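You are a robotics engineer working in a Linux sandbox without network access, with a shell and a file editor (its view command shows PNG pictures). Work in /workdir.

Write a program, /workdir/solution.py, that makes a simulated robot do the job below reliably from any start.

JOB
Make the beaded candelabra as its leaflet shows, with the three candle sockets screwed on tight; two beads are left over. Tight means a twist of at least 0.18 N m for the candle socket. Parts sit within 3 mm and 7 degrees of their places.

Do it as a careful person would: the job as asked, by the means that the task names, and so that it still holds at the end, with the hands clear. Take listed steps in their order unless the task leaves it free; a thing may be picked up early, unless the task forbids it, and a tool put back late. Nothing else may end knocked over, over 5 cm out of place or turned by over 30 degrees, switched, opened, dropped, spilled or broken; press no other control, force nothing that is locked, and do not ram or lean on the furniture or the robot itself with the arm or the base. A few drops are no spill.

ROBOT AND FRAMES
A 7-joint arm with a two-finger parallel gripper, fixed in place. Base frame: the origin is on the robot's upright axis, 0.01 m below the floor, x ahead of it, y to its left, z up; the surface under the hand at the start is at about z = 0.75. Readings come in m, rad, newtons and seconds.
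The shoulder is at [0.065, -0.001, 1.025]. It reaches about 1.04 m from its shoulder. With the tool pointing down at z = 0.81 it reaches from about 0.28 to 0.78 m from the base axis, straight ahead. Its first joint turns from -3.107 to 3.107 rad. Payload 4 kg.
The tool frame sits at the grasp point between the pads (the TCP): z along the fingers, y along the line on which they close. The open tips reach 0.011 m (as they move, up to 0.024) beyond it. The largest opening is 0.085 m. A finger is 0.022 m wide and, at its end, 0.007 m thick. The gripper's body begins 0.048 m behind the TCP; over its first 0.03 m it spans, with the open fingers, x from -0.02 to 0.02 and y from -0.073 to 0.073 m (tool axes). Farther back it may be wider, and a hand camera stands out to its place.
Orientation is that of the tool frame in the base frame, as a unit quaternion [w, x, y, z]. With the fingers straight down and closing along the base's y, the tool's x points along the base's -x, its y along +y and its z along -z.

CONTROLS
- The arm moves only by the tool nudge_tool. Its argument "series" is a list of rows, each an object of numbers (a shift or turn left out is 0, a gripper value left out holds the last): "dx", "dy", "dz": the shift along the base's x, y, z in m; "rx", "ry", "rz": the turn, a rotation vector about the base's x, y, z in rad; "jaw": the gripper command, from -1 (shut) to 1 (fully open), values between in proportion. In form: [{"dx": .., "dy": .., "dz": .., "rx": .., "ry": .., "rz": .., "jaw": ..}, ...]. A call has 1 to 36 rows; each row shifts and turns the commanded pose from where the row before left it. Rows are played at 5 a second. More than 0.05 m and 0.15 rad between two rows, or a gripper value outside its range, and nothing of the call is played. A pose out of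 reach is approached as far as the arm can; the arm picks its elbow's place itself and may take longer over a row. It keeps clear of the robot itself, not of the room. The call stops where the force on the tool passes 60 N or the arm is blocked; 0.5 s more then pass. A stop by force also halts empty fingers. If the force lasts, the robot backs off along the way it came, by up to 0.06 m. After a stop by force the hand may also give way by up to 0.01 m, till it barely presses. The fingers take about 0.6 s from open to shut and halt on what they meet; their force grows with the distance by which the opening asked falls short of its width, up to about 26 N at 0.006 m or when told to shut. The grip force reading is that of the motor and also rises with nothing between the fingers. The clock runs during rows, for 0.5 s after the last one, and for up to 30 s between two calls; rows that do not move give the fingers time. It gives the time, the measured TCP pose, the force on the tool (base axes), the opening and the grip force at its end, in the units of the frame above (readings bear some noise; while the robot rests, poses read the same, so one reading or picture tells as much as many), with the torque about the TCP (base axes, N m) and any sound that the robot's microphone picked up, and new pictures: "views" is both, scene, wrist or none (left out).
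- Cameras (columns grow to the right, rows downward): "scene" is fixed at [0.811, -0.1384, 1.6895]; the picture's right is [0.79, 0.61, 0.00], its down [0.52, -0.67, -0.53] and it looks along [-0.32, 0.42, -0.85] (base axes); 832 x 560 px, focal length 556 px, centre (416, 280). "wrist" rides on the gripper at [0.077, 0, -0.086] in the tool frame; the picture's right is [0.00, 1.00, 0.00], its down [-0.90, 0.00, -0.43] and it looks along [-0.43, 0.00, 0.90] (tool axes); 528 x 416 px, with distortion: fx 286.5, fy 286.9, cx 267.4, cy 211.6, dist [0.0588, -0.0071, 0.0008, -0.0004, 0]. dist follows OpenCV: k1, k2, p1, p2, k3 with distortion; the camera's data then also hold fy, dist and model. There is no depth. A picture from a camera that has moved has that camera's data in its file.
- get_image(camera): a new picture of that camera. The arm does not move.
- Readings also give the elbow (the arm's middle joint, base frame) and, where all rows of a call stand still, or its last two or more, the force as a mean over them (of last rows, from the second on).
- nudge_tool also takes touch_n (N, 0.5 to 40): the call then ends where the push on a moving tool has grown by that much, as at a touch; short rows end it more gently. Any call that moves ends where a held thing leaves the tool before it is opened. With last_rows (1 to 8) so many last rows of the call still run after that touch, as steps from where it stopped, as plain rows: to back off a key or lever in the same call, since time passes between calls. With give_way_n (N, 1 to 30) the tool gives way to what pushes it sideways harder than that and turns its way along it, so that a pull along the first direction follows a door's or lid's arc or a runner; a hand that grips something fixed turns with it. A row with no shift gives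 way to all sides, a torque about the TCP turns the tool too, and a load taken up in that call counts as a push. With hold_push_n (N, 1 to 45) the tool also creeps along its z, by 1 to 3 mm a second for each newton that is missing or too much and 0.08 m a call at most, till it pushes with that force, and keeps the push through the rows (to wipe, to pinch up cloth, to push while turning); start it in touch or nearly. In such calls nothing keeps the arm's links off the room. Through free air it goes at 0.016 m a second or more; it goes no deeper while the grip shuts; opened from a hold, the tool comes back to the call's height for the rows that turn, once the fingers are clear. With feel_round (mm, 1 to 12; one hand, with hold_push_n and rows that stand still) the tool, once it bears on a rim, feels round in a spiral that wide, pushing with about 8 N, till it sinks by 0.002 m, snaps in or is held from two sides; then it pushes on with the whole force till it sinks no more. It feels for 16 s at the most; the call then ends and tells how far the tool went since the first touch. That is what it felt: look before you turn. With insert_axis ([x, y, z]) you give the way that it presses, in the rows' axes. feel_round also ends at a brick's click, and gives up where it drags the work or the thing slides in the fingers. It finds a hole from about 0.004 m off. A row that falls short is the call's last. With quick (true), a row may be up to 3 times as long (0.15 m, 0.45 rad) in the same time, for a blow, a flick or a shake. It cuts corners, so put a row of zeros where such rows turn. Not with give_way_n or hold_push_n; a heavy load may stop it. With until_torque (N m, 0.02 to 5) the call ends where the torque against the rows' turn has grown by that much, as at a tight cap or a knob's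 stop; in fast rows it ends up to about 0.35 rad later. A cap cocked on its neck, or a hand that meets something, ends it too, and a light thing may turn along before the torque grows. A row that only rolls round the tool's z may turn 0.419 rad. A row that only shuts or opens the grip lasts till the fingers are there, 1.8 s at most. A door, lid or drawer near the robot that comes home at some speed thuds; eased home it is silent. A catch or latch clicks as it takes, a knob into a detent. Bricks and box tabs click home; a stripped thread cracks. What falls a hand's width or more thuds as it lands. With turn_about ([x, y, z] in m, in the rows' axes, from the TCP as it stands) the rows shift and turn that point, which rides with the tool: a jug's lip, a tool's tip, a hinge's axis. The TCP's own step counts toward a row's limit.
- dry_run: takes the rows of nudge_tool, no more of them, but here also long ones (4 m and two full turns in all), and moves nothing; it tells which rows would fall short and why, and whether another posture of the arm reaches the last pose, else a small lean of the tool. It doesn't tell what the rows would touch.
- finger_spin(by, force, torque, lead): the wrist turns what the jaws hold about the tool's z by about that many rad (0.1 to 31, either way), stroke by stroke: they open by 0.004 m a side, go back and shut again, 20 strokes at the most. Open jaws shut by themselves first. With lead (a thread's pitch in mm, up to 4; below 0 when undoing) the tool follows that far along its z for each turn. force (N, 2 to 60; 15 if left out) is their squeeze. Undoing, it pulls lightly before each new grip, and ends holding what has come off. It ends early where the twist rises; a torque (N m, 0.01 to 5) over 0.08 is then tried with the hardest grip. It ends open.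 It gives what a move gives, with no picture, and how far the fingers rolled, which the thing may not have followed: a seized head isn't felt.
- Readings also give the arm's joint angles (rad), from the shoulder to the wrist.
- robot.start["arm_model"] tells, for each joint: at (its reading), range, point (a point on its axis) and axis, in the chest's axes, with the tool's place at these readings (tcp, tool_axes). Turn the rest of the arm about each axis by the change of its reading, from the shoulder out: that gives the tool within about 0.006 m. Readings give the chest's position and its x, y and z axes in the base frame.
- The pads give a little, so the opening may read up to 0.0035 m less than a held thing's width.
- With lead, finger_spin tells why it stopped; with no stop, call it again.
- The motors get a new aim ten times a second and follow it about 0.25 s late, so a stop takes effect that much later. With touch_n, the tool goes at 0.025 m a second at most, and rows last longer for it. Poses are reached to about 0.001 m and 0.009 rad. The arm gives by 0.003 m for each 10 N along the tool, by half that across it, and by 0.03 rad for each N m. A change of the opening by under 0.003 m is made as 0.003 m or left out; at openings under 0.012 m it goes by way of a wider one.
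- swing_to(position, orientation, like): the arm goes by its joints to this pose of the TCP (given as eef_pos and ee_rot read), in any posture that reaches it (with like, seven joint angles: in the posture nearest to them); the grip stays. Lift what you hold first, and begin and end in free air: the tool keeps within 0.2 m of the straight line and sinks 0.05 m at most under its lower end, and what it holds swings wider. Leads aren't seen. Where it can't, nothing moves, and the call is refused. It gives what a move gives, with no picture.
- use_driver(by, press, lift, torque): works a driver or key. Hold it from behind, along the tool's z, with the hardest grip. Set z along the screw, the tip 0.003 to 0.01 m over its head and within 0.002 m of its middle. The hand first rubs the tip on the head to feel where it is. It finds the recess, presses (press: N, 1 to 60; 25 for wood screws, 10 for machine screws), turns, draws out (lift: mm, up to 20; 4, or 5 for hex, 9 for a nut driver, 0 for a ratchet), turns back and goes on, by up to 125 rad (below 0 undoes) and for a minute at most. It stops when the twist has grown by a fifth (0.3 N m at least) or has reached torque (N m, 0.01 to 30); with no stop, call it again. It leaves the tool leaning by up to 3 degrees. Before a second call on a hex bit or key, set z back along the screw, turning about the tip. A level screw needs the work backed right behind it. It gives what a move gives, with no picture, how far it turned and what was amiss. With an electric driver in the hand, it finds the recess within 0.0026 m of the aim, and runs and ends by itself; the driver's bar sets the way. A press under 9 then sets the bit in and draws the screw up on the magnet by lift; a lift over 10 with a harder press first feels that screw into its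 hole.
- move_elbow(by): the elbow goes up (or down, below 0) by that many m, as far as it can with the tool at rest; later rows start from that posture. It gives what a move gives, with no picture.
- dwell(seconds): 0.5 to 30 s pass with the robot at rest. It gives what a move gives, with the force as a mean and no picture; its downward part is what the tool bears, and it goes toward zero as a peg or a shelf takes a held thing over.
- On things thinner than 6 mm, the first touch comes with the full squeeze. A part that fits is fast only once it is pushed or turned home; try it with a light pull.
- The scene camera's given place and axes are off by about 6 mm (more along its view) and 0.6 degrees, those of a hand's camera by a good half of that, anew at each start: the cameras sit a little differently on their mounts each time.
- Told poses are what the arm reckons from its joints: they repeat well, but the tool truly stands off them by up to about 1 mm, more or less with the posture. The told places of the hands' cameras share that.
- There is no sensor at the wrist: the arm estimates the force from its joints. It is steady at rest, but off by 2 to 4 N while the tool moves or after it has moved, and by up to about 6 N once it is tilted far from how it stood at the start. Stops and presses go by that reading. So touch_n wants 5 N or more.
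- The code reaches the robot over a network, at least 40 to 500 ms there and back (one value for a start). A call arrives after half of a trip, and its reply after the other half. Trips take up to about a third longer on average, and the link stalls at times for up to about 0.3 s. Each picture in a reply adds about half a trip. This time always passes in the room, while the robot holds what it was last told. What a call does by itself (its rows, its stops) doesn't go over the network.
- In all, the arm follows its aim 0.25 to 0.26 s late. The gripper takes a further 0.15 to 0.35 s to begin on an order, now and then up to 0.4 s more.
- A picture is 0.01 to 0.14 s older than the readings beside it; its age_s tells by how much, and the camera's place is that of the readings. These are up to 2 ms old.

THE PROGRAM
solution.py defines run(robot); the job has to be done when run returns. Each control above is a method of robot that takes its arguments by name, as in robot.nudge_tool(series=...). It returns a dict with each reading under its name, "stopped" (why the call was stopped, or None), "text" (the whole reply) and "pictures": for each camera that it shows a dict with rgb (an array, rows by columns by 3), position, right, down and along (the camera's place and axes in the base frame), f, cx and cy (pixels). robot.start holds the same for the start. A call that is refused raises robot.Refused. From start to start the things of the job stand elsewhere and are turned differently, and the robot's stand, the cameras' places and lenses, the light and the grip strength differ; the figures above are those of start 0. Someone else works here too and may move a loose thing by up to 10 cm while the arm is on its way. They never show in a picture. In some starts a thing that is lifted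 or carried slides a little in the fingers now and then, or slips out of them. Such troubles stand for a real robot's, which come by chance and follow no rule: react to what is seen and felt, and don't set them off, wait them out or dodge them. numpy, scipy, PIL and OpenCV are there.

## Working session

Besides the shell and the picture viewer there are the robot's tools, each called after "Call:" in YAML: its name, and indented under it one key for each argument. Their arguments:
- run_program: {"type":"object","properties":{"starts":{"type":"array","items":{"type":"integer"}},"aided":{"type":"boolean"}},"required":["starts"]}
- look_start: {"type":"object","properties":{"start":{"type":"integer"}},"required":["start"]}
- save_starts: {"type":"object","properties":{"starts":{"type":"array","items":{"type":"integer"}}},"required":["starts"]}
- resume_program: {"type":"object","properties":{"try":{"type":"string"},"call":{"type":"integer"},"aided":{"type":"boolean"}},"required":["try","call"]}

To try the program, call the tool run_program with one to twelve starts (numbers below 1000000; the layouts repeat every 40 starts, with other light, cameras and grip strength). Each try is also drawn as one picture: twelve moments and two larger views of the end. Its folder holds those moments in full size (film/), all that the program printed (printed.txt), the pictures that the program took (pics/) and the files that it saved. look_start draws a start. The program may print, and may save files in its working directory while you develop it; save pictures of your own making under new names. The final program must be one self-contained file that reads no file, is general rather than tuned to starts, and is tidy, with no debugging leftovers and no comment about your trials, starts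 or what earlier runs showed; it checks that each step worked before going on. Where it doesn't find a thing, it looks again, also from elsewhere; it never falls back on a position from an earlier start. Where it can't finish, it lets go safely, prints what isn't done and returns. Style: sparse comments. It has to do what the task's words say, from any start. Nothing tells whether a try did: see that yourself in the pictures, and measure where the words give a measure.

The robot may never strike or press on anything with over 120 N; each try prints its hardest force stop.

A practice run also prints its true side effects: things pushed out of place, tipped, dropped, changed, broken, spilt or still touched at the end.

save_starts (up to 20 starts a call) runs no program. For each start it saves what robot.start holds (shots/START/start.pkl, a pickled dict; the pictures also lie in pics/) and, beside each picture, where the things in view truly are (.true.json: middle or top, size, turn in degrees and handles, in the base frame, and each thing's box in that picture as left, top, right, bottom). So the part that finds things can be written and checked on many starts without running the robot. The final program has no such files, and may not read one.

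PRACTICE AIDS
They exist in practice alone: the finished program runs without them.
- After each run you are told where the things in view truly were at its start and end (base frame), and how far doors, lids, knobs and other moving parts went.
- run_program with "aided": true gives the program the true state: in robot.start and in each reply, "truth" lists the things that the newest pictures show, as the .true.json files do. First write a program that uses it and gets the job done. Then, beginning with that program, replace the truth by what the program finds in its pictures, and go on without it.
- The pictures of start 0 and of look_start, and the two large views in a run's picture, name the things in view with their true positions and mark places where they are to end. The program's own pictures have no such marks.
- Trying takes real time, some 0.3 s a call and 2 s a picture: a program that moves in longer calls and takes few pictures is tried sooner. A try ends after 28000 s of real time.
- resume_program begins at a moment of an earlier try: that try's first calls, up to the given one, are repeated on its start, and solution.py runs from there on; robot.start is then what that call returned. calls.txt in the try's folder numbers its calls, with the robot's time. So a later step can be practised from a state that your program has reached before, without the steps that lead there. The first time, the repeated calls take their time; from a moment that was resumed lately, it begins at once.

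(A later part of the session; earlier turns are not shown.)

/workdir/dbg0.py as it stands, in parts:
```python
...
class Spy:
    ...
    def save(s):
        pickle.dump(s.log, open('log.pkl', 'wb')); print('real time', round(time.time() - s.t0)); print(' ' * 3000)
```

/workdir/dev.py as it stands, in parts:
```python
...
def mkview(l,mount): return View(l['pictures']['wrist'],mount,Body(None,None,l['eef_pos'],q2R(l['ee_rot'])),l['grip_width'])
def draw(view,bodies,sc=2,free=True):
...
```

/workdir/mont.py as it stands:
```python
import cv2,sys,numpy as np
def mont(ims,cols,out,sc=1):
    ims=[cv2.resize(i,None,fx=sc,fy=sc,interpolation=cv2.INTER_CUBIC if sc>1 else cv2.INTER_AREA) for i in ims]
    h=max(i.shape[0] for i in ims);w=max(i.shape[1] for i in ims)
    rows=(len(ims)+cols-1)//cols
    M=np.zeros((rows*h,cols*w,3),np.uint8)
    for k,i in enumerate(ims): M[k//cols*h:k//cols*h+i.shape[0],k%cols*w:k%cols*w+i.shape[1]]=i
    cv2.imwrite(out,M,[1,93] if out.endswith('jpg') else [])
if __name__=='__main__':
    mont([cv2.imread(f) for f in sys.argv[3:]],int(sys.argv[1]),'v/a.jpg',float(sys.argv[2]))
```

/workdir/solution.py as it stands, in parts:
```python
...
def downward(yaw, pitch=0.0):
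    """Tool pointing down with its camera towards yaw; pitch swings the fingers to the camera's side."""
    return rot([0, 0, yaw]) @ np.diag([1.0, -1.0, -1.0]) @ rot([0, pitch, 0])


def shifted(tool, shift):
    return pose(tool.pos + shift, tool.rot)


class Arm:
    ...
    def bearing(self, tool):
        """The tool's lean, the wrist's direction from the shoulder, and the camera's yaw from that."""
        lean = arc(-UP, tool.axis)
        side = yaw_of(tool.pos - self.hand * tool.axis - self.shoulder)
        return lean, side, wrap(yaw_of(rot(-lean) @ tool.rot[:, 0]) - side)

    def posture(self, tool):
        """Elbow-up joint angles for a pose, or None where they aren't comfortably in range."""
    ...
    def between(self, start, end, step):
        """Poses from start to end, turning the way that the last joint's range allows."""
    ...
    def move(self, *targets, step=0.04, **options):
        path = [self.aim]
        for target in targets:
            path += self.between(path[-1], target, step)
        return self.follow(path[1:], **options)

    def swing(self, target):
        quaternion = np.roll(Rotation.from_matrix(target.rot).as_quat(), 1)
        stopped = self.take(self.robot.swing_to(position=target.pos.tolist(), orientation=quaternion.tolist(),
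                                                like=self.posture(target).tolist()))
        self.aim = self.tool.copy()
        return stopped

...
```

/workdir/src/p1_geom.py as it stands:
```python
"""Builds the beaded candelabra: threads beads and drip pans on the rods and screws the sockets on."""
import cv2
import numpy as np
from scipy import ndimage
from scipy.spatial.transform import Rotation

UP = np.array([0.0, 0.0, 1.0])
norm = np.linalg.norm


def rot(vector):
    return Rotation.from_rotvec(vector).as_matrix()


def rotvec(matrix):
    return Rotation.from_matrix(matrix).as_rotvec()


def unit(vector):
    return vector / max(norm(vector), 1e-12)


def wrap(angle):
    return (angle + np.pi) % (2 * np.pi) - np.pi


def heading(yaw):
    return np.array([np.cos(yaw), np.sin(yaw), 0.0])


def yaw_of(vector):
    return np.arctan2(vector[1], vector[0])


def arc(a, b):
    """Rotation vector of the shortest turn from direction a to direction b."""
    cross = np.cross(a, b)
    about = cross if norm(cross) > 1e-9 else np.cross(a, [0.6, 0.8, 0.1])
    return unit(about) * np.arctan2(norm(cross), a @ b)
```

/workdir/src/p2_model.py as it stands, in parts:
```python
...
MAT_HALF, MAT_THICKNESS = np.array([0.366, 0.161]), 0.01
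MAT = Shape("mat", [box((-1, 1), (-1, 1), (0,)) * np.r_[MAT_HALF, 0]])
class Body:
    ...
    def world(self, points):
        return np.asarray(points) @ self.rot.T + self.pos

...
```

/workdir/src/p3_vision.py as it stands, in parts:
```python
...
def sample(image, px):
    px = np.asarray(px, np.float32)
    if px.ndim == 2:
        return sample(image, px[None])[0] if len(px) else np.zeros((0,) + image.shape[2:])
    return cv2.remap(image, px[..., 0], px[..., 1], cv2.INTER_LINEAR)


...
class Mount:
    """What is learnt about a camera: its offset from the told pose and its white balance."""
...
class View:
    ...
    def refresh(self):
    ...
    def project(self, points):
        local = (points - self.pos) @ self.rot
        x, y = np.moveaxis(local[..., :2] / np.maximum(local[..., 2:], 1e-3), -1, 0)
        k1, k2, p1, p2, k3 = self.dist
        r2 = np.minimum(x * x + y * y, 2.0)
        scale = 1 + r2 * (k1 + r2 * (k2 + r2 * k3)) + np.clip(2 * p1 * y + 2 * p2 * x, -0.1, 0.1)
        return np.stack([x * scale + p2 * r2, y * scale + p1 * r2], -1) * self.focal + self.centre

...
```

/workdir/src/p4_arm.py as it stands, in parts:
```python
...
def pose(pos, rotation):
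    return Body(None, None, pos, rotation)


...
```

View /workdir/start0/pics/000_scene.png

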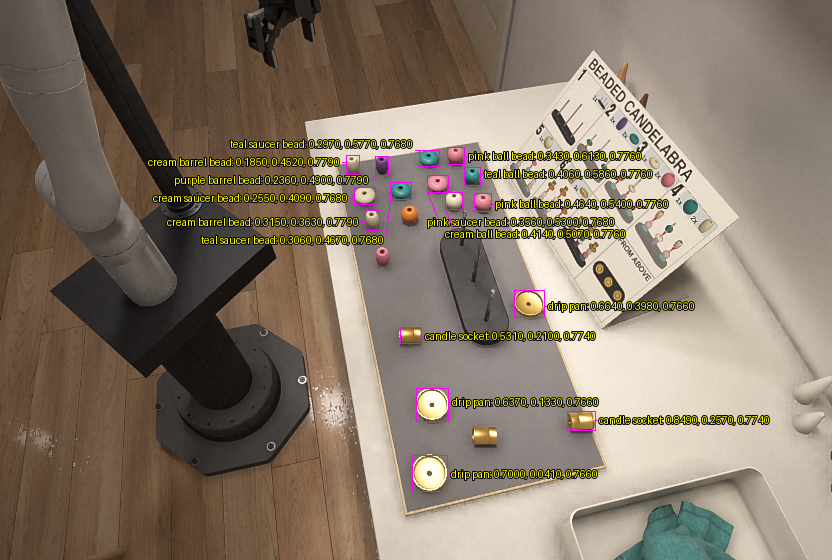

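```bash
cd /workdir && ls shots/0 shots/0/pics && python3 mont.py 5 0.4 $(for i in $(seq 0 19); do echo shots/$i/pics/000_scene.png; done) && cp v/a.jpg v/b.jpg && python3 mont.py 8 0.4 $(for i in $(seq 0 39); do echo shots/$i/pics/000_wrist.png; done); cat shots/0/pics/000_scene.true.json | head -c 2500; cat lib0.py; cat t5.py
```

```text
shots/0:
pics
start.pkl

shots/0/pics:
000_scene.json
000_scene.png
000_scene.true.json
000_wrist.json
000_wrist.png
000_wrist.true.json
{"time_s": 0.0, "things": [{"name": "teal saucer bead", "centre": [0.297, 0.577, 0.768], "size": [0.044, 0.042, 0.017], "yaw": -40.0, "tilt": 0, "foot_top_z": [0.76, 0.777], "box": [419, 150, 439, 166]}, {"name": "pink ball bead", "centre": [0.464, 0.54, 0.776], "size": [0.036, 0.034, 0.032], "yaw": -40.0, "tilt": 0, "foot_top_z": [0.76, 0.792], "box": [474, 193, 491, 211]}, {"name": "cream barrel bead", "centre": [0.185, 0.452, 0.779], "size": [0.028, 0.027, 0.038], "yaw": 152.0, "tilt": 0, "foot_top_z": [0.76, 0.798], "box": [346, 155, 359, 174]}, {"name": "drip pan", "centre": [0.664, 0.398, 0.766], "size": [0.054, 0.054, 0.012], "yaw": -11.0, "tilt": 0, "foot_top_z": [0.76, 0.772], "box": [514, 290, 544, 317]}, {"name": "purple barrel bead", "centre": [0.236, 0.49, 0.779], "size": [0.028, 0.027, 0.038], "yaw": 157.0, "tilt": 0, "foot_top_z": [0.76, 0.798], "box": [375, 156, 388, 175]}, {"name": "cream saucer bead", "centre": [0.255, 0.409, 0.768], "size": [0.044, 0.042, 0.017], "yaw": -40.0, "tilt": 0, "foot_top_z": [0.76, 0.777], "box": [354, 187, 375, 204]}, {"name": "teal ball bead", "centre": [0.406, 0.586, 0.776], "size": [0.036, 0.034, 0.032], "yaw": -40.0, "tilt": 0, "foot_top_z": [0.76, 0.792], "box": [464, 167, 480, 185]}, {"name": "pink saucer bead", "centre": [0.356, 0.53, 0.768], "size":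 [0.044, 0.042, 0.017], "yaw": -40.0, "tilt": 0, "foot_top_z": [0.76, 0.777], "box": [427, 175, 448, 192]}, {"name": "cream ball bead", "centre": [0.414, 0.507, 0.776], "size": [0.036, 0.034, 0.032], "yaw": -128.0, "tilt": 0, "foot_top_z": [0.76, 0.792], "box": [445, 192, 462, 209]}, {"name": "drip pan", "centre": [0.7, 0.041, 0.766], "size": [0.054, 0.054, 0.012], "yaw": -97.0, "tilt": 0, "foot_top_z": [0.76, 0.772], "box": [412, 455, 447, 491]}, {"name": "teal saucer bead", "centre": [0.306, 0.467, 0.768], "size": [0.044, 0.042, 0.017], "yaw": -40.0, "tilt": 0, "foot_top_z": [0.76, 0.777], "box": [390, 182, 411, 199]}, {"name": "pink ball bead", "centre": [0.343, 0.613, 0.776], "size": [0.036, 0.034, 0.032], "yaw": 176.0, "tilt": 0, "foot_top_z": [0.76, 0.792], "box": [447, 147, 464, 164]}, {"name": "cream barrel bead", "centre": [0.315, 0.363, 0.779], "size": [0.028, 0.027, 0.038], "yaw": -40.0, "tilt": 0, "foot_top_z": [0.76, 0.798], "box": [365, 210, 379, 230]}, {"name": "drip pan", "centre": [0.637, 0.133, 0.766], "size": [0.054, 0.054, 0.012], "yaw": -132.0, "tilt": 0, "foot_top_z": [0.76, 0.772], "box": [416, 388, 448, 421]}, {"name": "candle socket"import numpy as np, cv2, time, pickle
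from scipy.spatial.transform import Rotation as Rot
np.set_printoptions(suppress=True,precision=4,linewidth=200)
def q2R(q): return Rot.from_quat([q[1],q[2],q[3],q[0]]).as_matrix()
FLIP=np.diag([1.,-1,-1]); UP=np.array([0,0,1.])
def rot(v): return Rot.from_rotvec(v).as_matrix()
def wrap(a): return (a+np.pi)%(2*np.pi)-np.pi
def ori(yaw,pitch=0): return rot([0,0,yaw])@FLIP@rot([0,pitch,0])   # yaw: camera side; pitch>0: camera looks more nearly down
def split(p,R):
    z=R[:,2]; c=np.cross(-UP,z); s=np.linalg.norm(c)
    t=c/max(s,1e-9)*np.arctan2(s,-z[2]); x=rot(-t)@R[:,0]
    w=p-0.31*z; az=np.arctan2(w[1],w[0]-0.06)
    return t,az+wrap(np.arctan2(x[1],x[0])-az)
class A:
    def __init__(s,robot):
        s.r=robot; s.last=robot.start; s.log=[]
    @property
    def p(s): return np.array(s.last['eef_pos'])
    @property
    def R(s): return q2R(s.last['ee_rot'])
    def call(s,name,**k):
        t=time.time()
        s.last=getattr(s.r,name)(**k)
        l=s.last
        ex={k:v for k,v in l.items() if k not in('stopped','text','t','eef_pos','ee_rot','force','ft_torque','grip_width','gripper_force','joint angles','elbow','chest position','chest axes','truth','pictures',"joints allow a turn about the tool's z of")}
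        print(name,'t',l['t'],'p',l['eef_pos'],'F',l['force'],'T',l['ft_torque'],'w',l['grip_width'],l['gripper_force'],l['stopped'] or '',ex or '','real %.1f'%(time.time()-t))
        if l.get('pictures'): s.log.append(l)
        return l
    def go(s,p,R=None,jaw=None,step=0.04,still=0,quiet=False,**k):
        R=s.R if R is None else R; p=np.array(p,float)
        t0,y0=split(s.p,s.R); t1,y1=split(p,R)
        n=int(max(1,np.ceil(np.linalg.norm(p-s.p)/step),np.ceil((np.linalg.norm(t1-t0)+abs(y1-y0))/0.14)))
        Rs=[rot(t0+(t1-t0)*u)@ori(y0+(y1-y0)*u) for u in np.linspace(0,1,n+1)]
        rows=[dict(zip(['dx','dy','dz','rx','ry','rz'],map(float,np.r_[(p-s.p)/n,Rot.from_matrix(b@a.T).as_rotvec()]))) for a,b in zip(Rs,Rs[1:])]
        if jaw is not None: rows[0]['jaw']=jaw
        rows+=[{'dx':0}]*still
        while len(rows)>36:
            s.call('nudge_tool',series=rows[:36]); rows=rows[36:]
        l=s.call('nudge_tool',series=rows,**k)
        if not quiet: print('   err',np.round((s.p-p)*1000,2),np.round(Rot.from_matrix(s.R@R.T).as_rotvec(),4),l['joint angles'])
        return l
    def jaw(s,w,**k): return s.call('nudge_tool',series=[{'jaw':float(np.clip(w/0.085*2-1,-1,1))}],**k)
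    def save(s): pickle.dump(s.log,open('log.pkl','wb'))
from dev import *
from scipy.optimize import least_squares
L=pickle.load(open('runs/004_start1/log.pkl','rb'))
m=Mount(); m.offset,m.gain,J,BB=pickle.load(open('cal1.pkl','rb'))
L3=pickle.load(open('runs/003_start1/log.pkl','rb'))
L[:4]=L3[-4:]
V=[mkview(l,m) for l in L]
def sup(name,r,h,e,p,hr):
    z=np.sin(np.linspace(-np.pi/2,np.pi/2,25)); b=1/(1-(e/r)**p)**(1/p)
    return Shape(name,[lathe(list(zip(r*(1-abs(z/b)**p)**(1/p),z*h/2)))],[(hr,h/2,1),(hr,-h/2,-1)])
F={'ball':(lambda p:sup('ball',p[0],p[1],p[2],2,4.5),[18,32,8.2]),'barrel':(lambda p:sup('barrel',*p,4.5),[14,38,9.5,2]),'saucer':(lambda p:sup('saucer',p[0],p[1],p[2],p[3],4.5),[22,17,11,2.2]),
'drip pan':(lambda p:Shape('drip pan',[lathe([(p[0],-p[1]),(p[2],p[1])])],[(4.5,-3,1)]),[26.5,6,27]),
'socket':(lambda p:Shape('socket',[lathe([(p[0]-1,-p[3]),(p[0],1-p[3]),(p[0],-4)]),lathe([(p[1],-4),(p[1],16)]),lathe([(p[2],p[4]),(p[2],p[3])])],[(4,-18.5,-1)]),[12.5,13,14,18.5,16]),
'base':(lambda p:Shape('base',[np.vstack([lathe([(p[0],0),(p[0],p[1])],(x,0)) for x in(-p[2],p[2])])]+[lathe([(p[3],p[1]),(p[3],t-1.5),(2.7,t)],((i-1)*p[4],0)) for i,t in enumerate((p[5],p[6],p[5]))]),[40,16,87,4,85,124,174]),
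'mat':(lambda p:Shape('mat',[box((-.5,.5),(-.5,.5),(0,))*np.r_[p,0]/1000]),[730,320])}
P={k:np.array(v[1],float) for k,v in F.items()}
B=[Body(F[n][0](P[n]),c,p,R) for n,c,p,R in BB]
for b in B:
    if b.shape.name=='drip pan': b.pos[2]=.763
base=B[-1]; base.pos[2]=0.7572
mat=Body(MAT,'dark',base.world([0,-0.05,0]),base.rot)
adjust([mat],V,[20,10,5,3,3],[.02,.02,1e-6,1e-6,1e-6,.05]); print(base.local(mat.pos),rotvec(mat.rot@base.rot.T))
def sd(b,v,px):
    H=[cv2.convexHull(v.project(b.world(p)).astype('f4')) for p in b.shape.pieces]
    return np.array([min(-cv2.pointPolygonTest(h,tuple(q),True) for h in H) for q in px])
for it in range(5):
    for n in F:
        if n=='mat': continue
        O=[]
        for b in B:
            if b.shape.name!=n: continue
            for v in V[:26 if n=='socket' else 30]:
                if norm(v.pos-b.pos)>(0.3 if n!='base' else .4): continue
                pts,nr=outline(b,v); px=v.project(pts); ok=sample(v.free,px)>.99
                if ok.sum()<10: continue
                o,w=find_edges(v,px[ok],nr[ok],3 if it<2 else 1.5,b.colour); q=(px[ok]+o[:,None]*nr[ok])[w>.5]
                if len(q): O.append((b,v,q))
        def res(p):
            s=F[n][0](p); return np.concatenate([sd(Body(s,0,b.pos,b.rot),v,q) for b,v,q in O])
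        r=least_squares(res,P[n],loss='cauchy',f_scale=.4,diff_step=3e-3,max_nfev=8); P[n]=r.x
        if it==4: print(n,r.x.round(2),np.median(abs(r.fun)).round(3),len(r.fun))
        for b in B:
            if b.shape.name==n: b.shape=F[n][0](P[n])
    adjust(B[-3:-1],V[:26],[2,2],[.003]*3+[.1]*3,holes=False)
    adjust([base],V,[3,2],[.003,.003,1e-6,1e-6,1e-6,.1])
    adjust(B[:-3],V[:29],[2,2,2],[.003]*3+[1e-4]*3,calibrate=True,holes=False)
print(m.offset*1000,base.pos)
for b in B: print(b,b.pos,round(b.pos[2]-b.shape.height/2,4),b.axis)
# holes
for n in ('ball','barrel','saucer','drip pan','socket'):
    bs=[b for b in B if b.shape.name==n]; r,z,f=bs[0].shape.holes[0]
    for it in range(4):
        A=[];y=[]
        for b in bs:
            b.shape.holes=[(r,z,f)]
            for v in V[:26 if n=='socket' else 30]:
                pts,nr=hole_outline(b,v)
                if not len(pts) or norm(v.pos-b.pos)>.3: continue
                px=v.project(pts)
                if sample(v.free,px).min()<.99: continue
                o,w=find_edges(v,px,nr,2,'dark')
                d=pts-b.world([0,0,z/1000]); d/=norm(d,axis=1)[:,None]
                A+=list(np.c_[((v.project(pts+d*1e-3)-px)*nr).sum(1),((v.project(pts+b.axis*1e-3)-px)*nr).sum(1)][w>.3]); y+=list(o[w>.3])
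        A=np.array(A);y=np.array(y)
        if len(y)<5: break
        s=least_squares(lambda x:A@x-y,[0,0],loss='cauchy',f_scale=.4); r+=s.x[0]; z+=s.x[1]
    print(n,'hole',r,z,len(y),np.median(abs(s.fun)))
# mat
D=[]
for v in V:
    p,g,o,w=observe(mat,v,4,v.free)
    for pp,gg,oo,ww in zip(mat.local(p),g@mat.rot,o,w):
        k=0 if abs(abs(pp[0])-.365)<1e-5 else 1
        if ww>.8: D.append((k*2+(pp[k]>0),gg[k],gg[2],oo))
D=np.array(D); A=np.c_[np.eye(4)[D[:,0].astype(int)]*D[:,1:2],D[:,2]]/1000
print('mat',least_squares(lambda x:A@x-D[:,3],np.zeros(5),loss='cauchy',f_scale=.4).x,mat.pos)
pickle.dump((m.offset,m.gain,[v.jitter for v in V],[(b.shape.name,b.colour,b.pos,b.rot) for b in B]),open('cal2.pkl','wb'))
mont([crop(V[27],[B[13]],out=450),crop(V[3],[B[14]],out=450),crop(V[3],[B[15]],out=450),crop(V[22],[B[10]],out=450)],4,'v/a.jpg')
```

View /workdir/v/b.jpg

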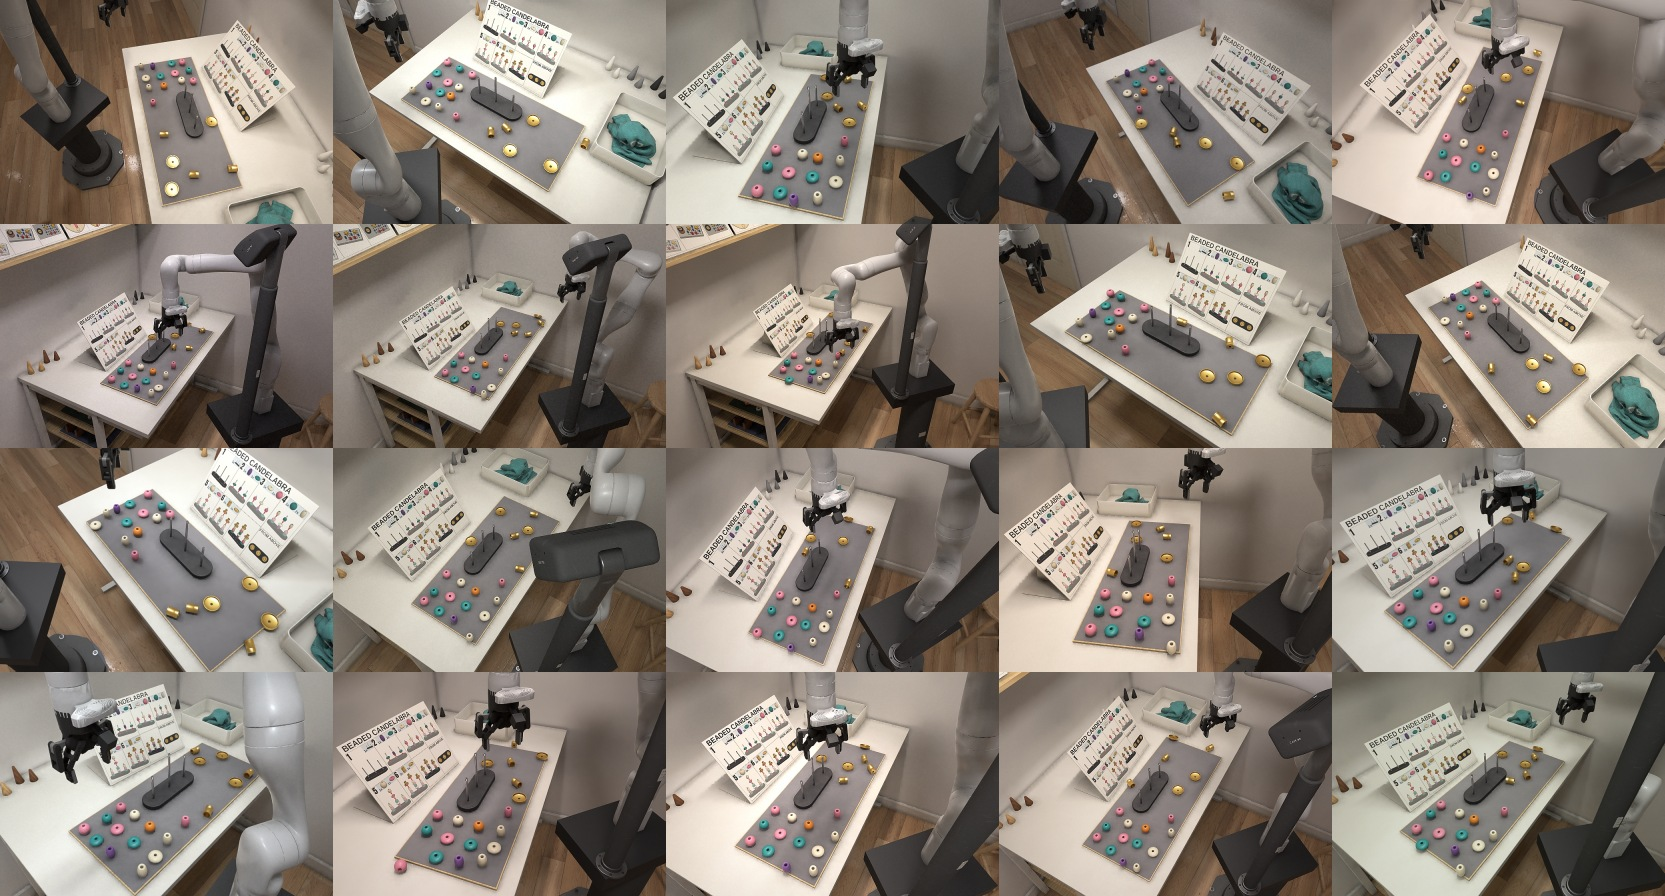

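View /workdir/v/a.jpg

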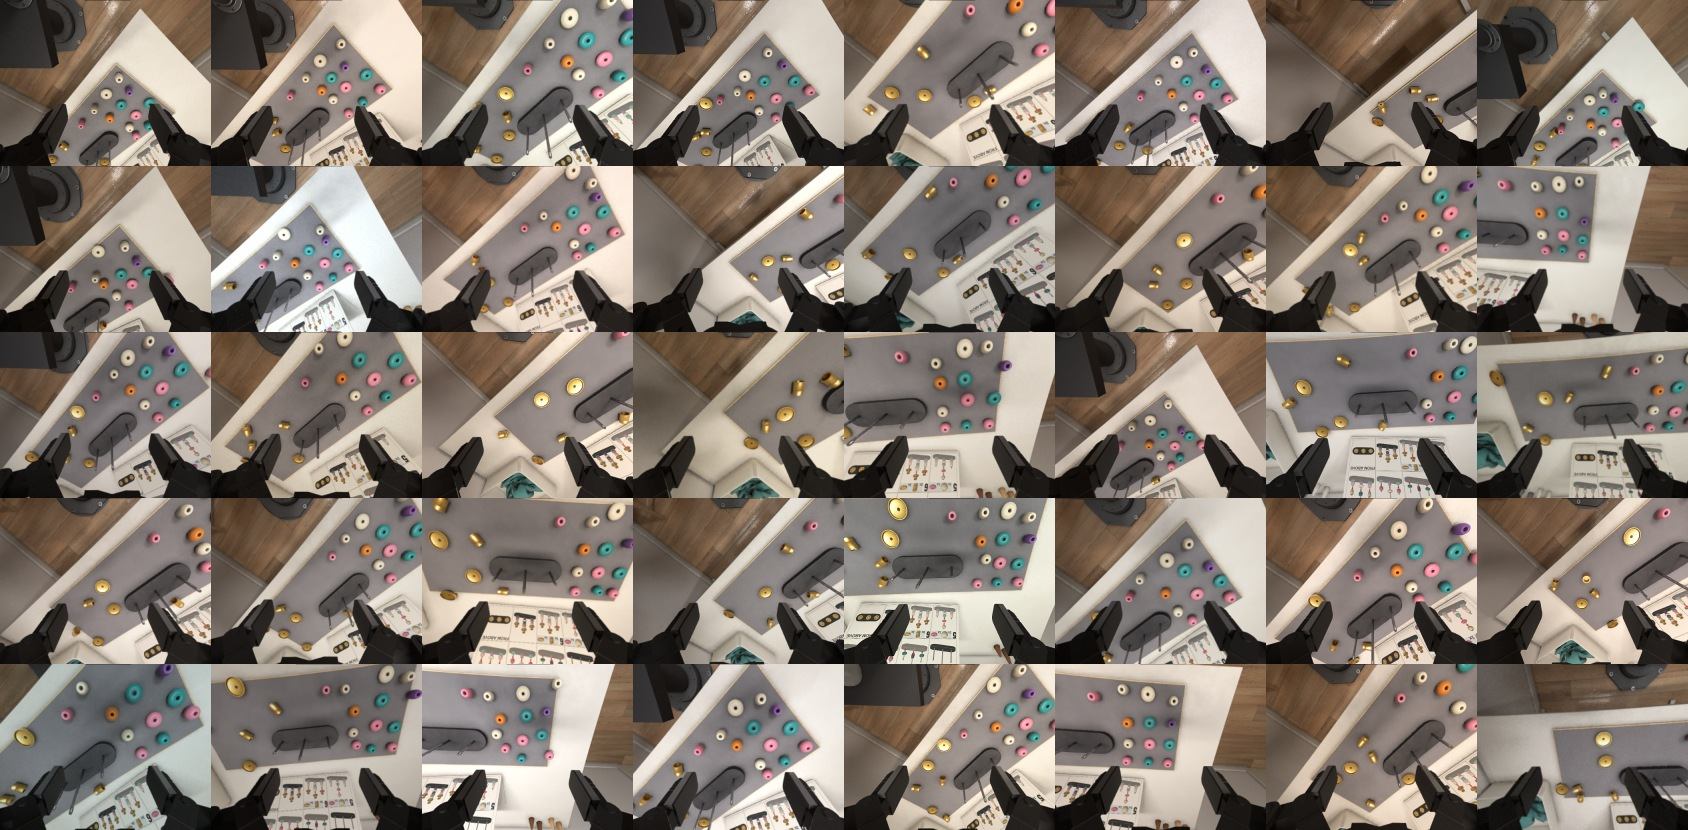

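```bash
cd /workdir && cat > src/p5_find.py <<'EOF'

# ---------------------------------------------------------------- finding things

def plane(frame, xs, ys, z=0.0):
    """Grid of points in a body's frame, indexed by x and y."""
    return frame.world(np.stack(np.broadcast_arrays(xs[:, None], ys[None], z), -1))


def brightness(view, points):
    """Log brightness at the points, and whether they are in sight."""
    px = view.project(points)
    return np.log(sample(view.rgb.min(2), px) + np.float32(12)), sample(view.free, px) > 0.99


def find_mat(views, height):
    """The dark rectangle on the light table, and the share of its border that shows."""
    cell, best = 0.008, (0.0, None)
    grid = np.arange(-1.2, 1.2, cell)
    half = np.round(MAT_HALF / cell).astype(int)
    for yaw in np.radians(np.arange(0, 180, 3)):
        points = plane(pose(height * UP, rot(yaw * UP)), grid, grid)
        maps = [brightness(view, points) for view in views]
        score = 0
        for axis in (0, 1):
            for side in (-1, 1):
                steps = [(np.roll(light, -2 * side, axis) - np.roll(light, 2 * side, axis))
                         * np.roll(seen, 2, axis) * np.roll(seen, -2, axis) for light, seen in maps]
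                border = np.clip(np.max(steps, 0) / 0.4, 0, 1)
                border = ndimage.uniform_filter(border, np.roll([3, 2 * half[1 - axis]], axis))
                score = score + np.sqrt(np.abs(np.roll(border, -side * half[axis], axis))) / 4
        if score.max() > best[0]:
            centre = points[np.unravel_index(score.argmax(), score.shape)]
            away = centre @ heading(yaw + np.pi / 2) > 0
            best = score.max(), Body(MAT, "dark", centre, rot((yaw if away else yaw - np.pi) * UP))
    return best[1], best[0] ** 2


def balance(views, mat):
    """Sets the camera's white balance so that the mat comes out grey."""
    points = plane(mat, np.linspace(-0.33, 0.33, 60), np.linspace(-0.13, 0.13, 24)).reshape(-1, 3)
    colours = np.vstack([sample(view.rgb, view.project(points))[sample(view.free, view.project(points)) > 0.99]
                         for view in views]) + 1.0
    views[0].mount.gain = 1 / np.median(colours / colours.mean(1, keepdims=True), 0).astype(np.float32)
    for view in views:
        view.refresh()

EOF
cat > t1.py <<'EOF'
from dev import *
ims=[];M={}
for s in range(40):
    st=pickle.load(open(f'shots/{s}/start.pkl','rb'))
    V=[View(st['pictures']['scene'],Mount()),mkview(st,Mount())]
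    t=time.time(); mat,sc=find_mat(V,0.75)
    print(s,mat.pos,round(np.degrees(yaw_of(mat.rot[:,0]))),round(sc,2),st['eef_pos'],round(time.time()-t,1))
    M[s]=(mat.pos,mat.rot)
    ims.append(draw(V[0],[mat],1))
pickle.dump(M,open('mats.pkl','wb'))
mont(ims,7,'v/a.jpg',0.33)
EOF
python3 t1.py; grep -n "gain" t3.py t4.py; python3 -c "
import pickle;print(pickle.load(open('/workdir/cal2.pkl','rb'))[:2])"
```

```text
0 [0.528  0.3342 0.75  ] -39 0.82 [0.1117, 0.413, 1.0571] 1.8
1 [0.3902 0.3377 0.75  ] -42 0.87 [0.1051, 0.4247, 1.0685] 1.7
2 [0.474  0.3591 0.75  ] -42 0.83 [0.2927, 0.354, 1.0317] 1.8
3 [0.4752 0.3734 0.75  ] -45 0.91 [0.1582, 0.4315, 1.0648] 1.8
4 [0.4921 0.3224 0.75  ] -45 0.89 [0.4708, 0.2711, 1.0495] 1.8
5 [0.5631 0.2707 0.75  ] -51 0.82 [0.301, 0.3474, 1.0662] 1.7
6 [0.56   0.2998 0.75  ] -45 0.87 [0.4558, -0.0604, 1.0536] 1.7
7 [0.4276 0.3793 0.75  ] -42 0.68 [-0.0045, 0.4596, 1.0406] 1.8
8 [0.459  0.3272 0.75  ] -48 0.9 [0.0867, 0.4554, 1.0115] 1.8
9 [0.5436 0.1931 0.75  ] -51 0.91 [0.2342, 0.395, 1.0648] 1.8
10 [0.5871 0.2284 0.75  ] -51 0.85 [0.3966, 0.2657, 1.0996] 1.8
11 [0.5249 0.178  0.75  ] -51 0.86 [0.4335, -0.1531, 1.0998] 1.7
12 [0.3994 0.2822 0.75  ] -51 0.91 [0.3791, 0.2602, 1.0971] 1.8
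13 [0.5374 0.3224 0.75  ] -45 0.89 [0.4543, 0.1442, 1.0592] 1.7
14 [0.503  0.3022 0.75  ] -48 0.78 [0.3712, 0.2713, 1.0726] 1.8
15 [ 0.4449 -0.2236  0.75  ] -93 0.89 [0.4493, 0.0961, 1.0798] 1.7
16 [0.3705 0.3876 0.75  ] -42 0.85 [0.214, 0.4069, 1.0601] 1.7
17 [0.4695 0.2659 0.75  ] -45 0.88 [0.3473, 0.3015, 1.0671] 1.7
18 [0.4515 0.345  0.75  ] -51 0.79 [0.4482, 0.1013, 1.0797] 1.7
19 [0.3912 0.3307 0.75  ] -48 0.8 [0.46, 0.0058, 1.0184] 1.7
20 [ 0.4681 -0.168   0.75  ] -84 0.81 [0.4571, 0.05, 1.0289] 1.7
21 [0.4995 0.2603 0.75  ] -51 0.8 [0.1149, 0.4449, 1.0745] 1.7
22 [ 0.4566 -0.0001  0.75  ] -87 0.94 [0.458, -0.0438, 1.0891] 1.7
23 [ 0.4789 -0.1191  0.75  ] -87 0.91 [0.4132, -0.202, 1.0972] 1.7
24 [0.4988 0.3307 0.75  ] -48 0.88 [0.4052, 0.189, 1.0514] 1.7
25 [0.5388 0.3115 0.75  ] -42 0.91 [0.3832, 0.2546, 1.0832] 1.7
26 [ 0.476 -0.089  0.75 ] -93 0.85 [0.456, -0.0605, 1.0778] 1.7
27 [0.515  0.3329 0.75  ] -42 0.86 [0.4527, 0.0817, 1.1063] 1.7
28 [ 0.4676 -0.0556  0.75  ] -87 0.92 [0.4593, 0.0258, 1.0781] 1.7
29 [0.5797 0.2528 0.75  ] -48 0.88 [0.305, 0.3445, 1.0158] 1.7
30 [0.5487 0.2885 0.75  ] -45 0.83 [0.3392, 0.3209, 1.0173] 1.7
31 [0.481 0.207 0.75 ] -48 0.86 [0.4585, -0.0387, 1.0866] 1.8
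32 [0.4334 0.2275 0.75  ] -51 0.92 [0.3166, 0.3333, 0.9969] 1.8
33 [ 0.4878 -0.1257  0.75  ] -84 0.89 [0.4532, -0.0787, 1.0958] 1.7
34 [ 0.4647 -0.1525  0.75  ] -93 0.8 [0.4374, 0.1404, 1.077] 1.7
35 [0.3903 0.3224 0.75  ] -45 0.94 [0.1583, 0.4441, 1.0096] 1.7
36 [0.3959 0.4    0.75  ] -39 0.89 [0.1925, 0.3233, 1.0971] 1.8
37 [ 0.4504 -0.1197  0.75  ] -93 0.92 [0.4201, 0.1875, 1.0638] 1.7
38 [0.4508 0.3692 0.75  ] -42 0.83 [0.3654, 0.2793, 1.0496] 1.8
39 [ 0.4785 -0.1111  0.75  ] -87 0.93 [0.314, -0.3923, 1.0501] 1.8
t4.py:3:m=Mount(); mat=np.median(L[0]['pictures']['wrist']['rgb'][150:250,160:300].reshape(-1,3),0); m.gain=(mat.mean()/mat).astype('f4')
t4.py:28:pickle.dump((m.offset,m.gain,[v.jitter for v in V],[(b.shape.name,b.colour,b.pos,b.rot) for b in B+S+[base]]),open('cal1.pkl','wb'))
(array([ 0.00420531, -0.00231345,  0.00014149,  0.00349788, -0.00337123,
       -0.00364869]), array([0.9367816, 1.0155764, 1.0550162], dtype=float32))
```

View /workdir/v/a.jpg

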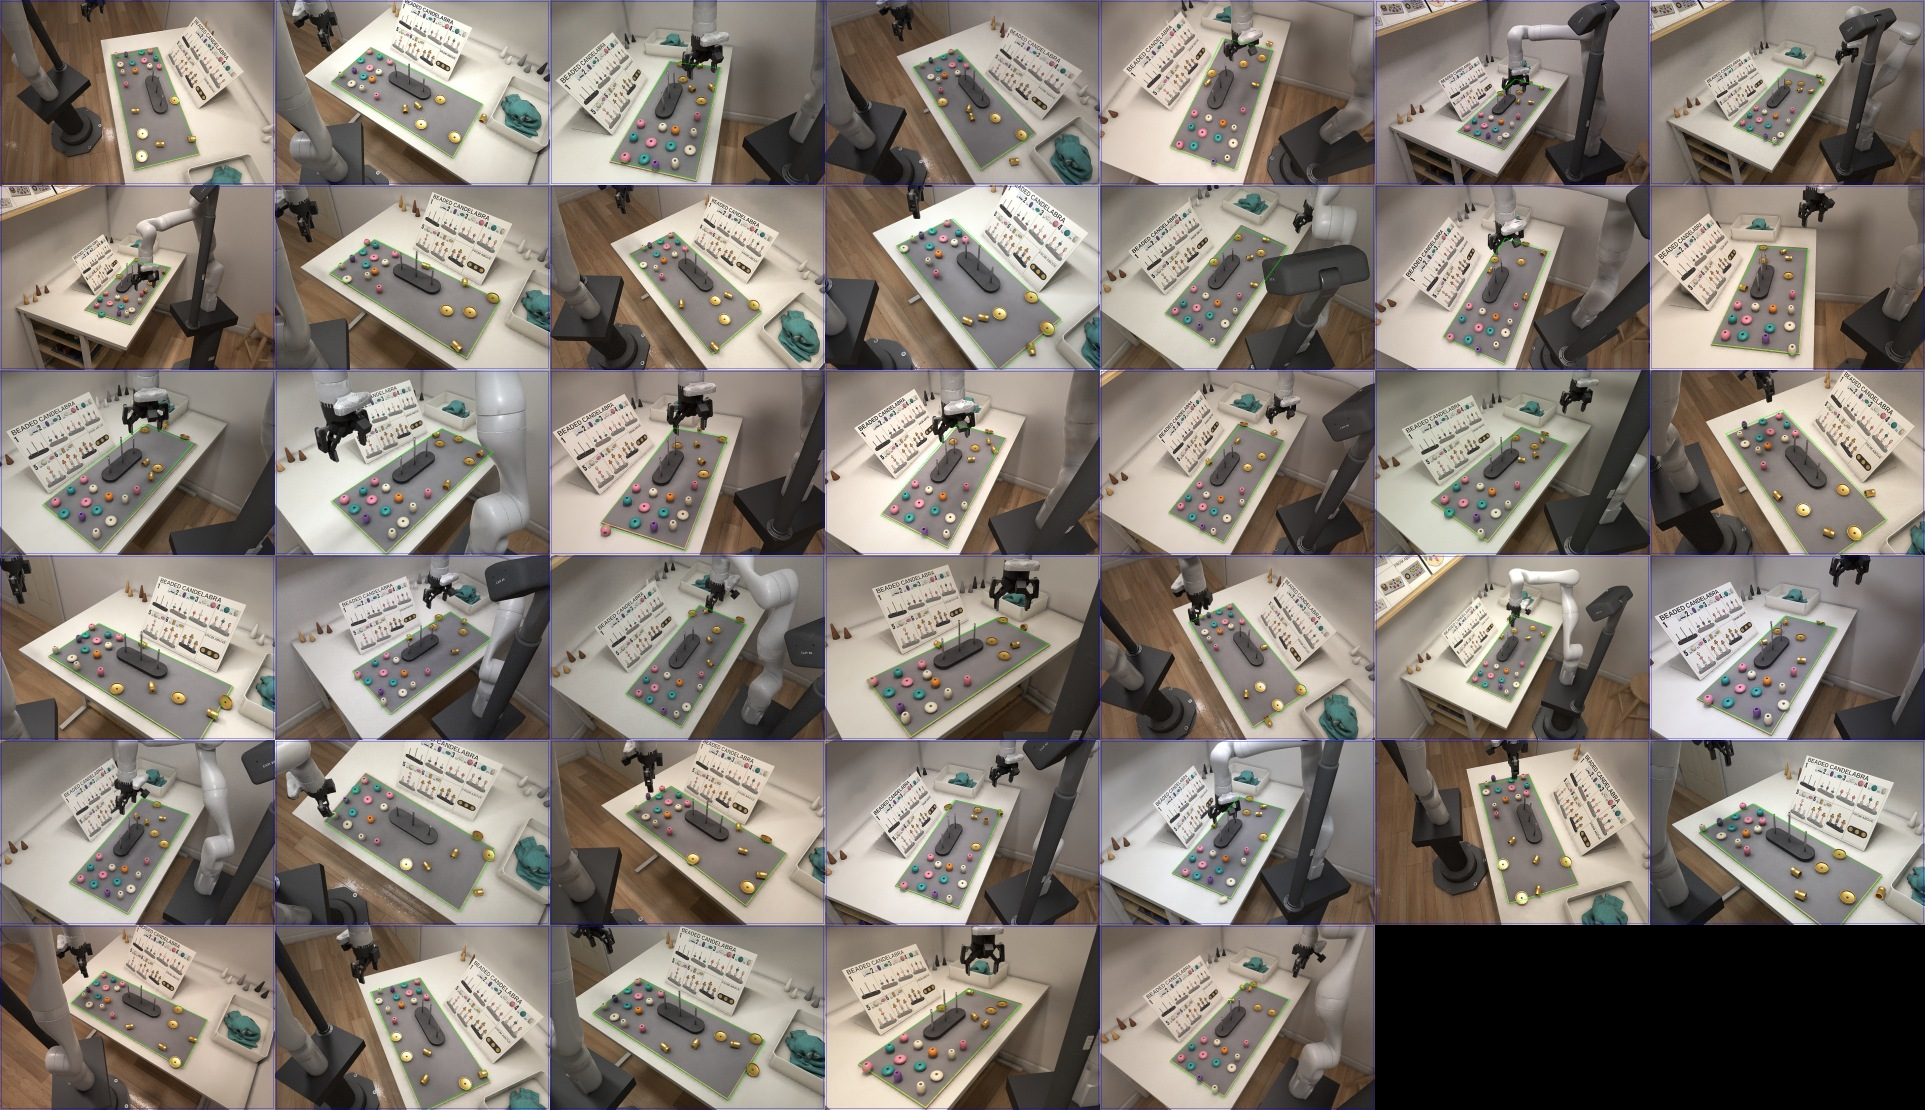

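```bash
cd /workdir && cat > exp1.py <<'EOF'
SURVEY = [(-0.22, -0.05, 0.30, -0.3, 0.75), (0.0, -0.05, 0.30, 0.0, 0.75), (0.24, -0.03, 0.30, 0.2, 0.75),
          (0.34, 0.0, 0.24, -1.2, 0.55), (0.27, 0.02, 0.22, -1.7, 0.1), (0.15, -0.03, 0.22, -2.4, 0.0),
          (0.0, 0.06, 0.22, 0.0, 0.2), (-0.2, 0.0, 0.22, -1.57, 0.0), (-0.25, 0.02, 0.16, 0.0, 0.1),
          (-0.24, 0.0, 0.16, 1.7, 0.0), (0.08, 0.0, 0.23, 1.4, 0.0)]
def survey_poses(arm,mat):
    P=[]
    for x,y,z,yaw,pitch in SURVEY:
        tool=pose(mat.world([x,y,z]),downward(yaw_of(mat.rot[:,1])+yaw,pitch))
        out=heading(arm.bearing(tool)[1])
        for s in sorted(np.arange(-0.2,0.11,0.02),key=abs):
            if arm.posture(shifted(tool,s*out)) is not None: P.append((s,shifted(tool,s*out))); break
        else: P.append((9,None))
    return P
def run(r):
    robot=Spy(r); arm=Arm(robot)
    try:
        V=[View(robot.start['pictures']['scene'],Mount()),arm.view()]
        mat,sc=find_mat(V,0.75)
        arm.move(pose(np.r_[arm.aim.pos[:2],1.12],arm.aim.rot))
        for i,(s,t) in enumerate(survey_poses(arm,mat)):
            if t is None: continue
            if i==0: arm.swing(shifted(t,0.06*UP))
            up=[pose(np.r_[arm.aim.pos[:2],t.pos[2]],arm.aim.rot)] if t.pos[2]>arm.aim.pos[2]+.01 else []
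            arm.move(*up,t,step=0.048,views='wrist'); print(arm.reply['joint angles'],arm.posture(t))
    finally: robot.save()
EOF
cat > t2.py <<'EOF'
from dev import *
exec(open('exp1.py').read())
M=pickle.load(open('mats.pkl','rb'))
class R: pass
for s in range(40):
    R.start=pickle.load(open(f'shots/{s}/start.pkl','rb')); arm=Arm(R); mat=Body(MAT,'dark',*M[s])
    P=survey_poses(arm,mat); T=[t for _,t in P if t]
    print(s,np.round([a for a,b in P],2),[sum(arm.posture(p) is None for p in arm.between(a,b,.04)) for a,b in zip(T,T[1:])])
EOF
python3 t2.py; cat src/p*.py dbg0.py exp1.py > solution.py
```

```text
0 [-0.   -0.   -0.   -0.   -0.04 -0.   -0.   -0.   -0.   -0.   -0.  ] [0, 0, 0, 0, 0, 0, 0, 0, 0, 0]
1 [-0. -0. -0. -0. -0. -0. -0. -0. -0. -0. -0.] [0, 0, 0, 0, 0, 0, 0, 0, 0, 0]
2 [-0. -0. -0. -0. -0. -0. -0. -0. -0. -0. -0.] [0, 0, 0, 0, 0, 0, 0, 0, 0, 0]
3 [-0. -0. -0. -0. -0. -0. -0. -0. -0. -0. -0.] [0, 0, 0, 0, 0, 0, 0, 0, 0, 0]
4 [-0. -0. -0. -0. -0. -0. -0. -0. -0. -0. -0.] [0, 0, 0, 0, 0, 0, 0, 0, 0, 0]
5 [-0.   -0.   -0.   -0.   -0.02 -0.   -0.   -0.   -0.   -0.   -0.  ] [0, 0, 0, 0, 0, 0, 0, 0, 0, 0]
6 [-0.   -0.   -0.   -0.   -0.04 -0.   -0.   -0.   -0.   -0.   -0.  ] [0, 0, 0, 0, 0, 0, 0, 0, 0, 0]
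7 [-0. -0. -0. -0. -0. -0. -0. -0. -0. -0. -0.] [0, 0, 0, 0, 0, 0, 0, 0, 0, 0]
8 [-0. -0. -0. -0. -0. -0. -0. -0. -0. -0. -0.] [0, 0, 0, 0, 0, 0, 0, 0, 0, 0]
9 [-0. -0. -0. -0. -0. -0. -0. -0. -0. -0. -0.] [0, 0, 0, 0, 0, 0, 0, 0, 0, 0]
10 [-0.   -0.   -0.   -0.   -0.04 -0.   -0.   -0.   -0.   -0.   -0.  ] [0, 0, 0, 0, 0, 0, 0, 0, 0, 0]
11 [-0. -0. -0. -0. -0. -0. -0. -0. -0. -0. -0.] [0, 0, 0, 0, 0, 0, 0, 0, 0, 0]
12 [-0.    0.02 -0.   -0.   -0.   -0.   -0.   -0.   -0.   -0.   -0.  ] [0, 0, 0, 0, 0, 0, 0, 0, 0, 0]
13 [-0.   -0.   -0.   -0.   -0.02 -0.   -0.   -0.   -0.   -0.   -0.  ] [0, 0, 0, 0, 0, 0, 0, 0, 0, 0]
14 [-0. -0. -0. -0. -0. -0. -0. -0. -0. -0. -0.] [0, 0, 0, 0, 0, 0, 0, 0, 0, 0]
15 [ 0.04 -0.   -0.   -0.   -0.   -0.   -0.   -0.   -0.   -0.   -0.  ] [5, 0, 0, 0, 0, 0, 0, 0, 0, 0]
16 [-0. -0. -0. -0. -0. -0. -0. -0. -0. -0. -0.] [0, 0, 0, 0, 0, 0, 0, 0, 0, 0]
17 [-0. -0. -0. -0. -0. -0. -0. -0. -0. -0. -0.] [0, 0, 0, 0, 0, 0, 0, 0, 0, 0]
18 [-0. -0. -0. -0. -0. -0. -0. -0. -0. -0. -0.] [0, 0, 0, 0, 0, 0, 0, 0, 0, 0]
19 [-0. -0. -0. -0. -0. -0. -0. -0. -0. -0. -0.] [0, 0, 0, 0, 0, 0, 0, 0, 0, 0]
20 [ 0.04 -0.   -0.   -0.   -0.   -0.   -0.   -0.   -0.   -0.   -0.  ] [5, 0, 0, 0, 0, 0, 0, 0, 0, 0]
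21 [-0. -0. -0. -0. -0. -0. -0. -0. -0. -0. -0.] [0, 0, 0, 0, 0, 0, 0, 0, 0, 0]
22 [-0.    0.06 -0.   -0.   -0.   -0.   -0.   -0.   -0.   -0.   -0.  ] [2, 0, 0, 0, 0, 0, 0, 0, 0, 0]
23 [-0. -0. -0. -0. -0. -0. -0. -0. -0. -0. -0.] [5, 0, 0, 0, 0, 0, 0, 0, 0, 0]
24 [-0. -0. -0. -0. -0. -0. -0. -0. -0. -0. -0.] [0, 0, 0, 0, 0, 0, 0, 0, 0, 0]
25 [-0.   -0.   -0.   -0.   -0.02 -0.   -0.   -0.   -0.   -0.   -0.  ] [0, 0, 0, 0, 0, 0, 0, 0, 0, 0]
26 [-0.    0.02 -0.   -0.   -0.   -0.   -0.   -0.   -0.   -0.   -0.  ] [3, 0, 0, 0, 0, 0, 0, 0, 0, 0]
27 [-0. -0. -0. -0. -0. -0. -0. -0. -0. -0. -0.] [0, 0, 0, 0, 0, 0, 0, 0, 0, 0]
28 [-0.    0.04 -0.   -0.   -0.   -0.   -0.   -0.   -0.   -0.   -0.  ] [4, 0, 0, 0, 0, 0, 0, 0, 0, 0]
29 [-0.   -0.   -0.   -0.   -0.04 -0.   -0.   -0.   -0.   -0.   -0.  ] [0, 0, 0, 0, 0, 0, 0, 0, 0, 0]
30 [-0.   -0.   -0.   -0.   -0.02 -0.   -0.   -0.   -0.   -0.   -0.  ] [0, 0, 0, 0, 0, 0, 0, 0, 0, 0]
31 [-0. -0. -0. -0. -0. -0. -0. -0. -0. -0. -0.] [0, 0, 0, 0, 0, 0, 0, 0, 0, 0]
32 [-0.    0.02 -0.   -0.   -0.   -0.   -0.   -0.   -0.   -0.   -0.  ] [0, 0, 0, 0, 0, 0, 0, 0, 0, 0]
33 [-0. -0. -0. -0. -0. -0. -0. -0. -0. -0. -0.] [4, 0, 0, 0, 0, 0, 0, 0, 0, 0]
34 [-0. -0. -0. -0. -0. -0. -0. -0. -0. -0. -0.] [4, 0, 0, 0, 0, 0, 0, 0, 0, 0]
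35 [-0. -0. -0. -0. -0. -0. -0. -0. -0. -0. -0.] [0, 0, 0, 0, 0, 0, 0, 0, 0, 0]
36 [-0. -0. -0. -0. -0. -0. -0. -0. -0. -0. -0.] [0, 0, 0, 0, 0, 0, 0, 0, 0, 0]
37 [-0.    0.04 -0.   -0.   -0.   -0.   -0.   -0.   -0.   -0.   -0.  ] [5, 0, 0, 0, 0, 0, 0, 0, 0, 0]
38 [-0. -0. -0. -0. -0. -0. -0. -0. -0. -0. -0.] [0, 0, 0, 0, 0, 0, 0, 0, 0, 0]
39 [-0. -0. -0. -0. -0. -0. -0. -0. -0. -0. -0.] [5, 0, 0, 0, 0, 0, 0, 0, 0, 0]
```

```bash
cd /workdir && sed -i 's/(-0.22, -0.05, 0.30, -0.3, 0.75), (0.0, -0.05, 0.30, 0.0, 0.75), (0.24, -0.03, 0.30, 0.2, 0.75)/(-0.22, 0.0, 0.30, -0.35, 0.7), (0.0, 0.0, 0.30, 0.0, 0.7), (0.24, 0.0, 0.30, 0.25, 0.7)/' exp1.py && python3 t2.py | grep -v "\[0, 0, 0, 0, 0, 0, 0, 0, 0, 0\]"; cat src/p*.py dbg0.py exp1.py > solution.py
```

```text
(no output)
```

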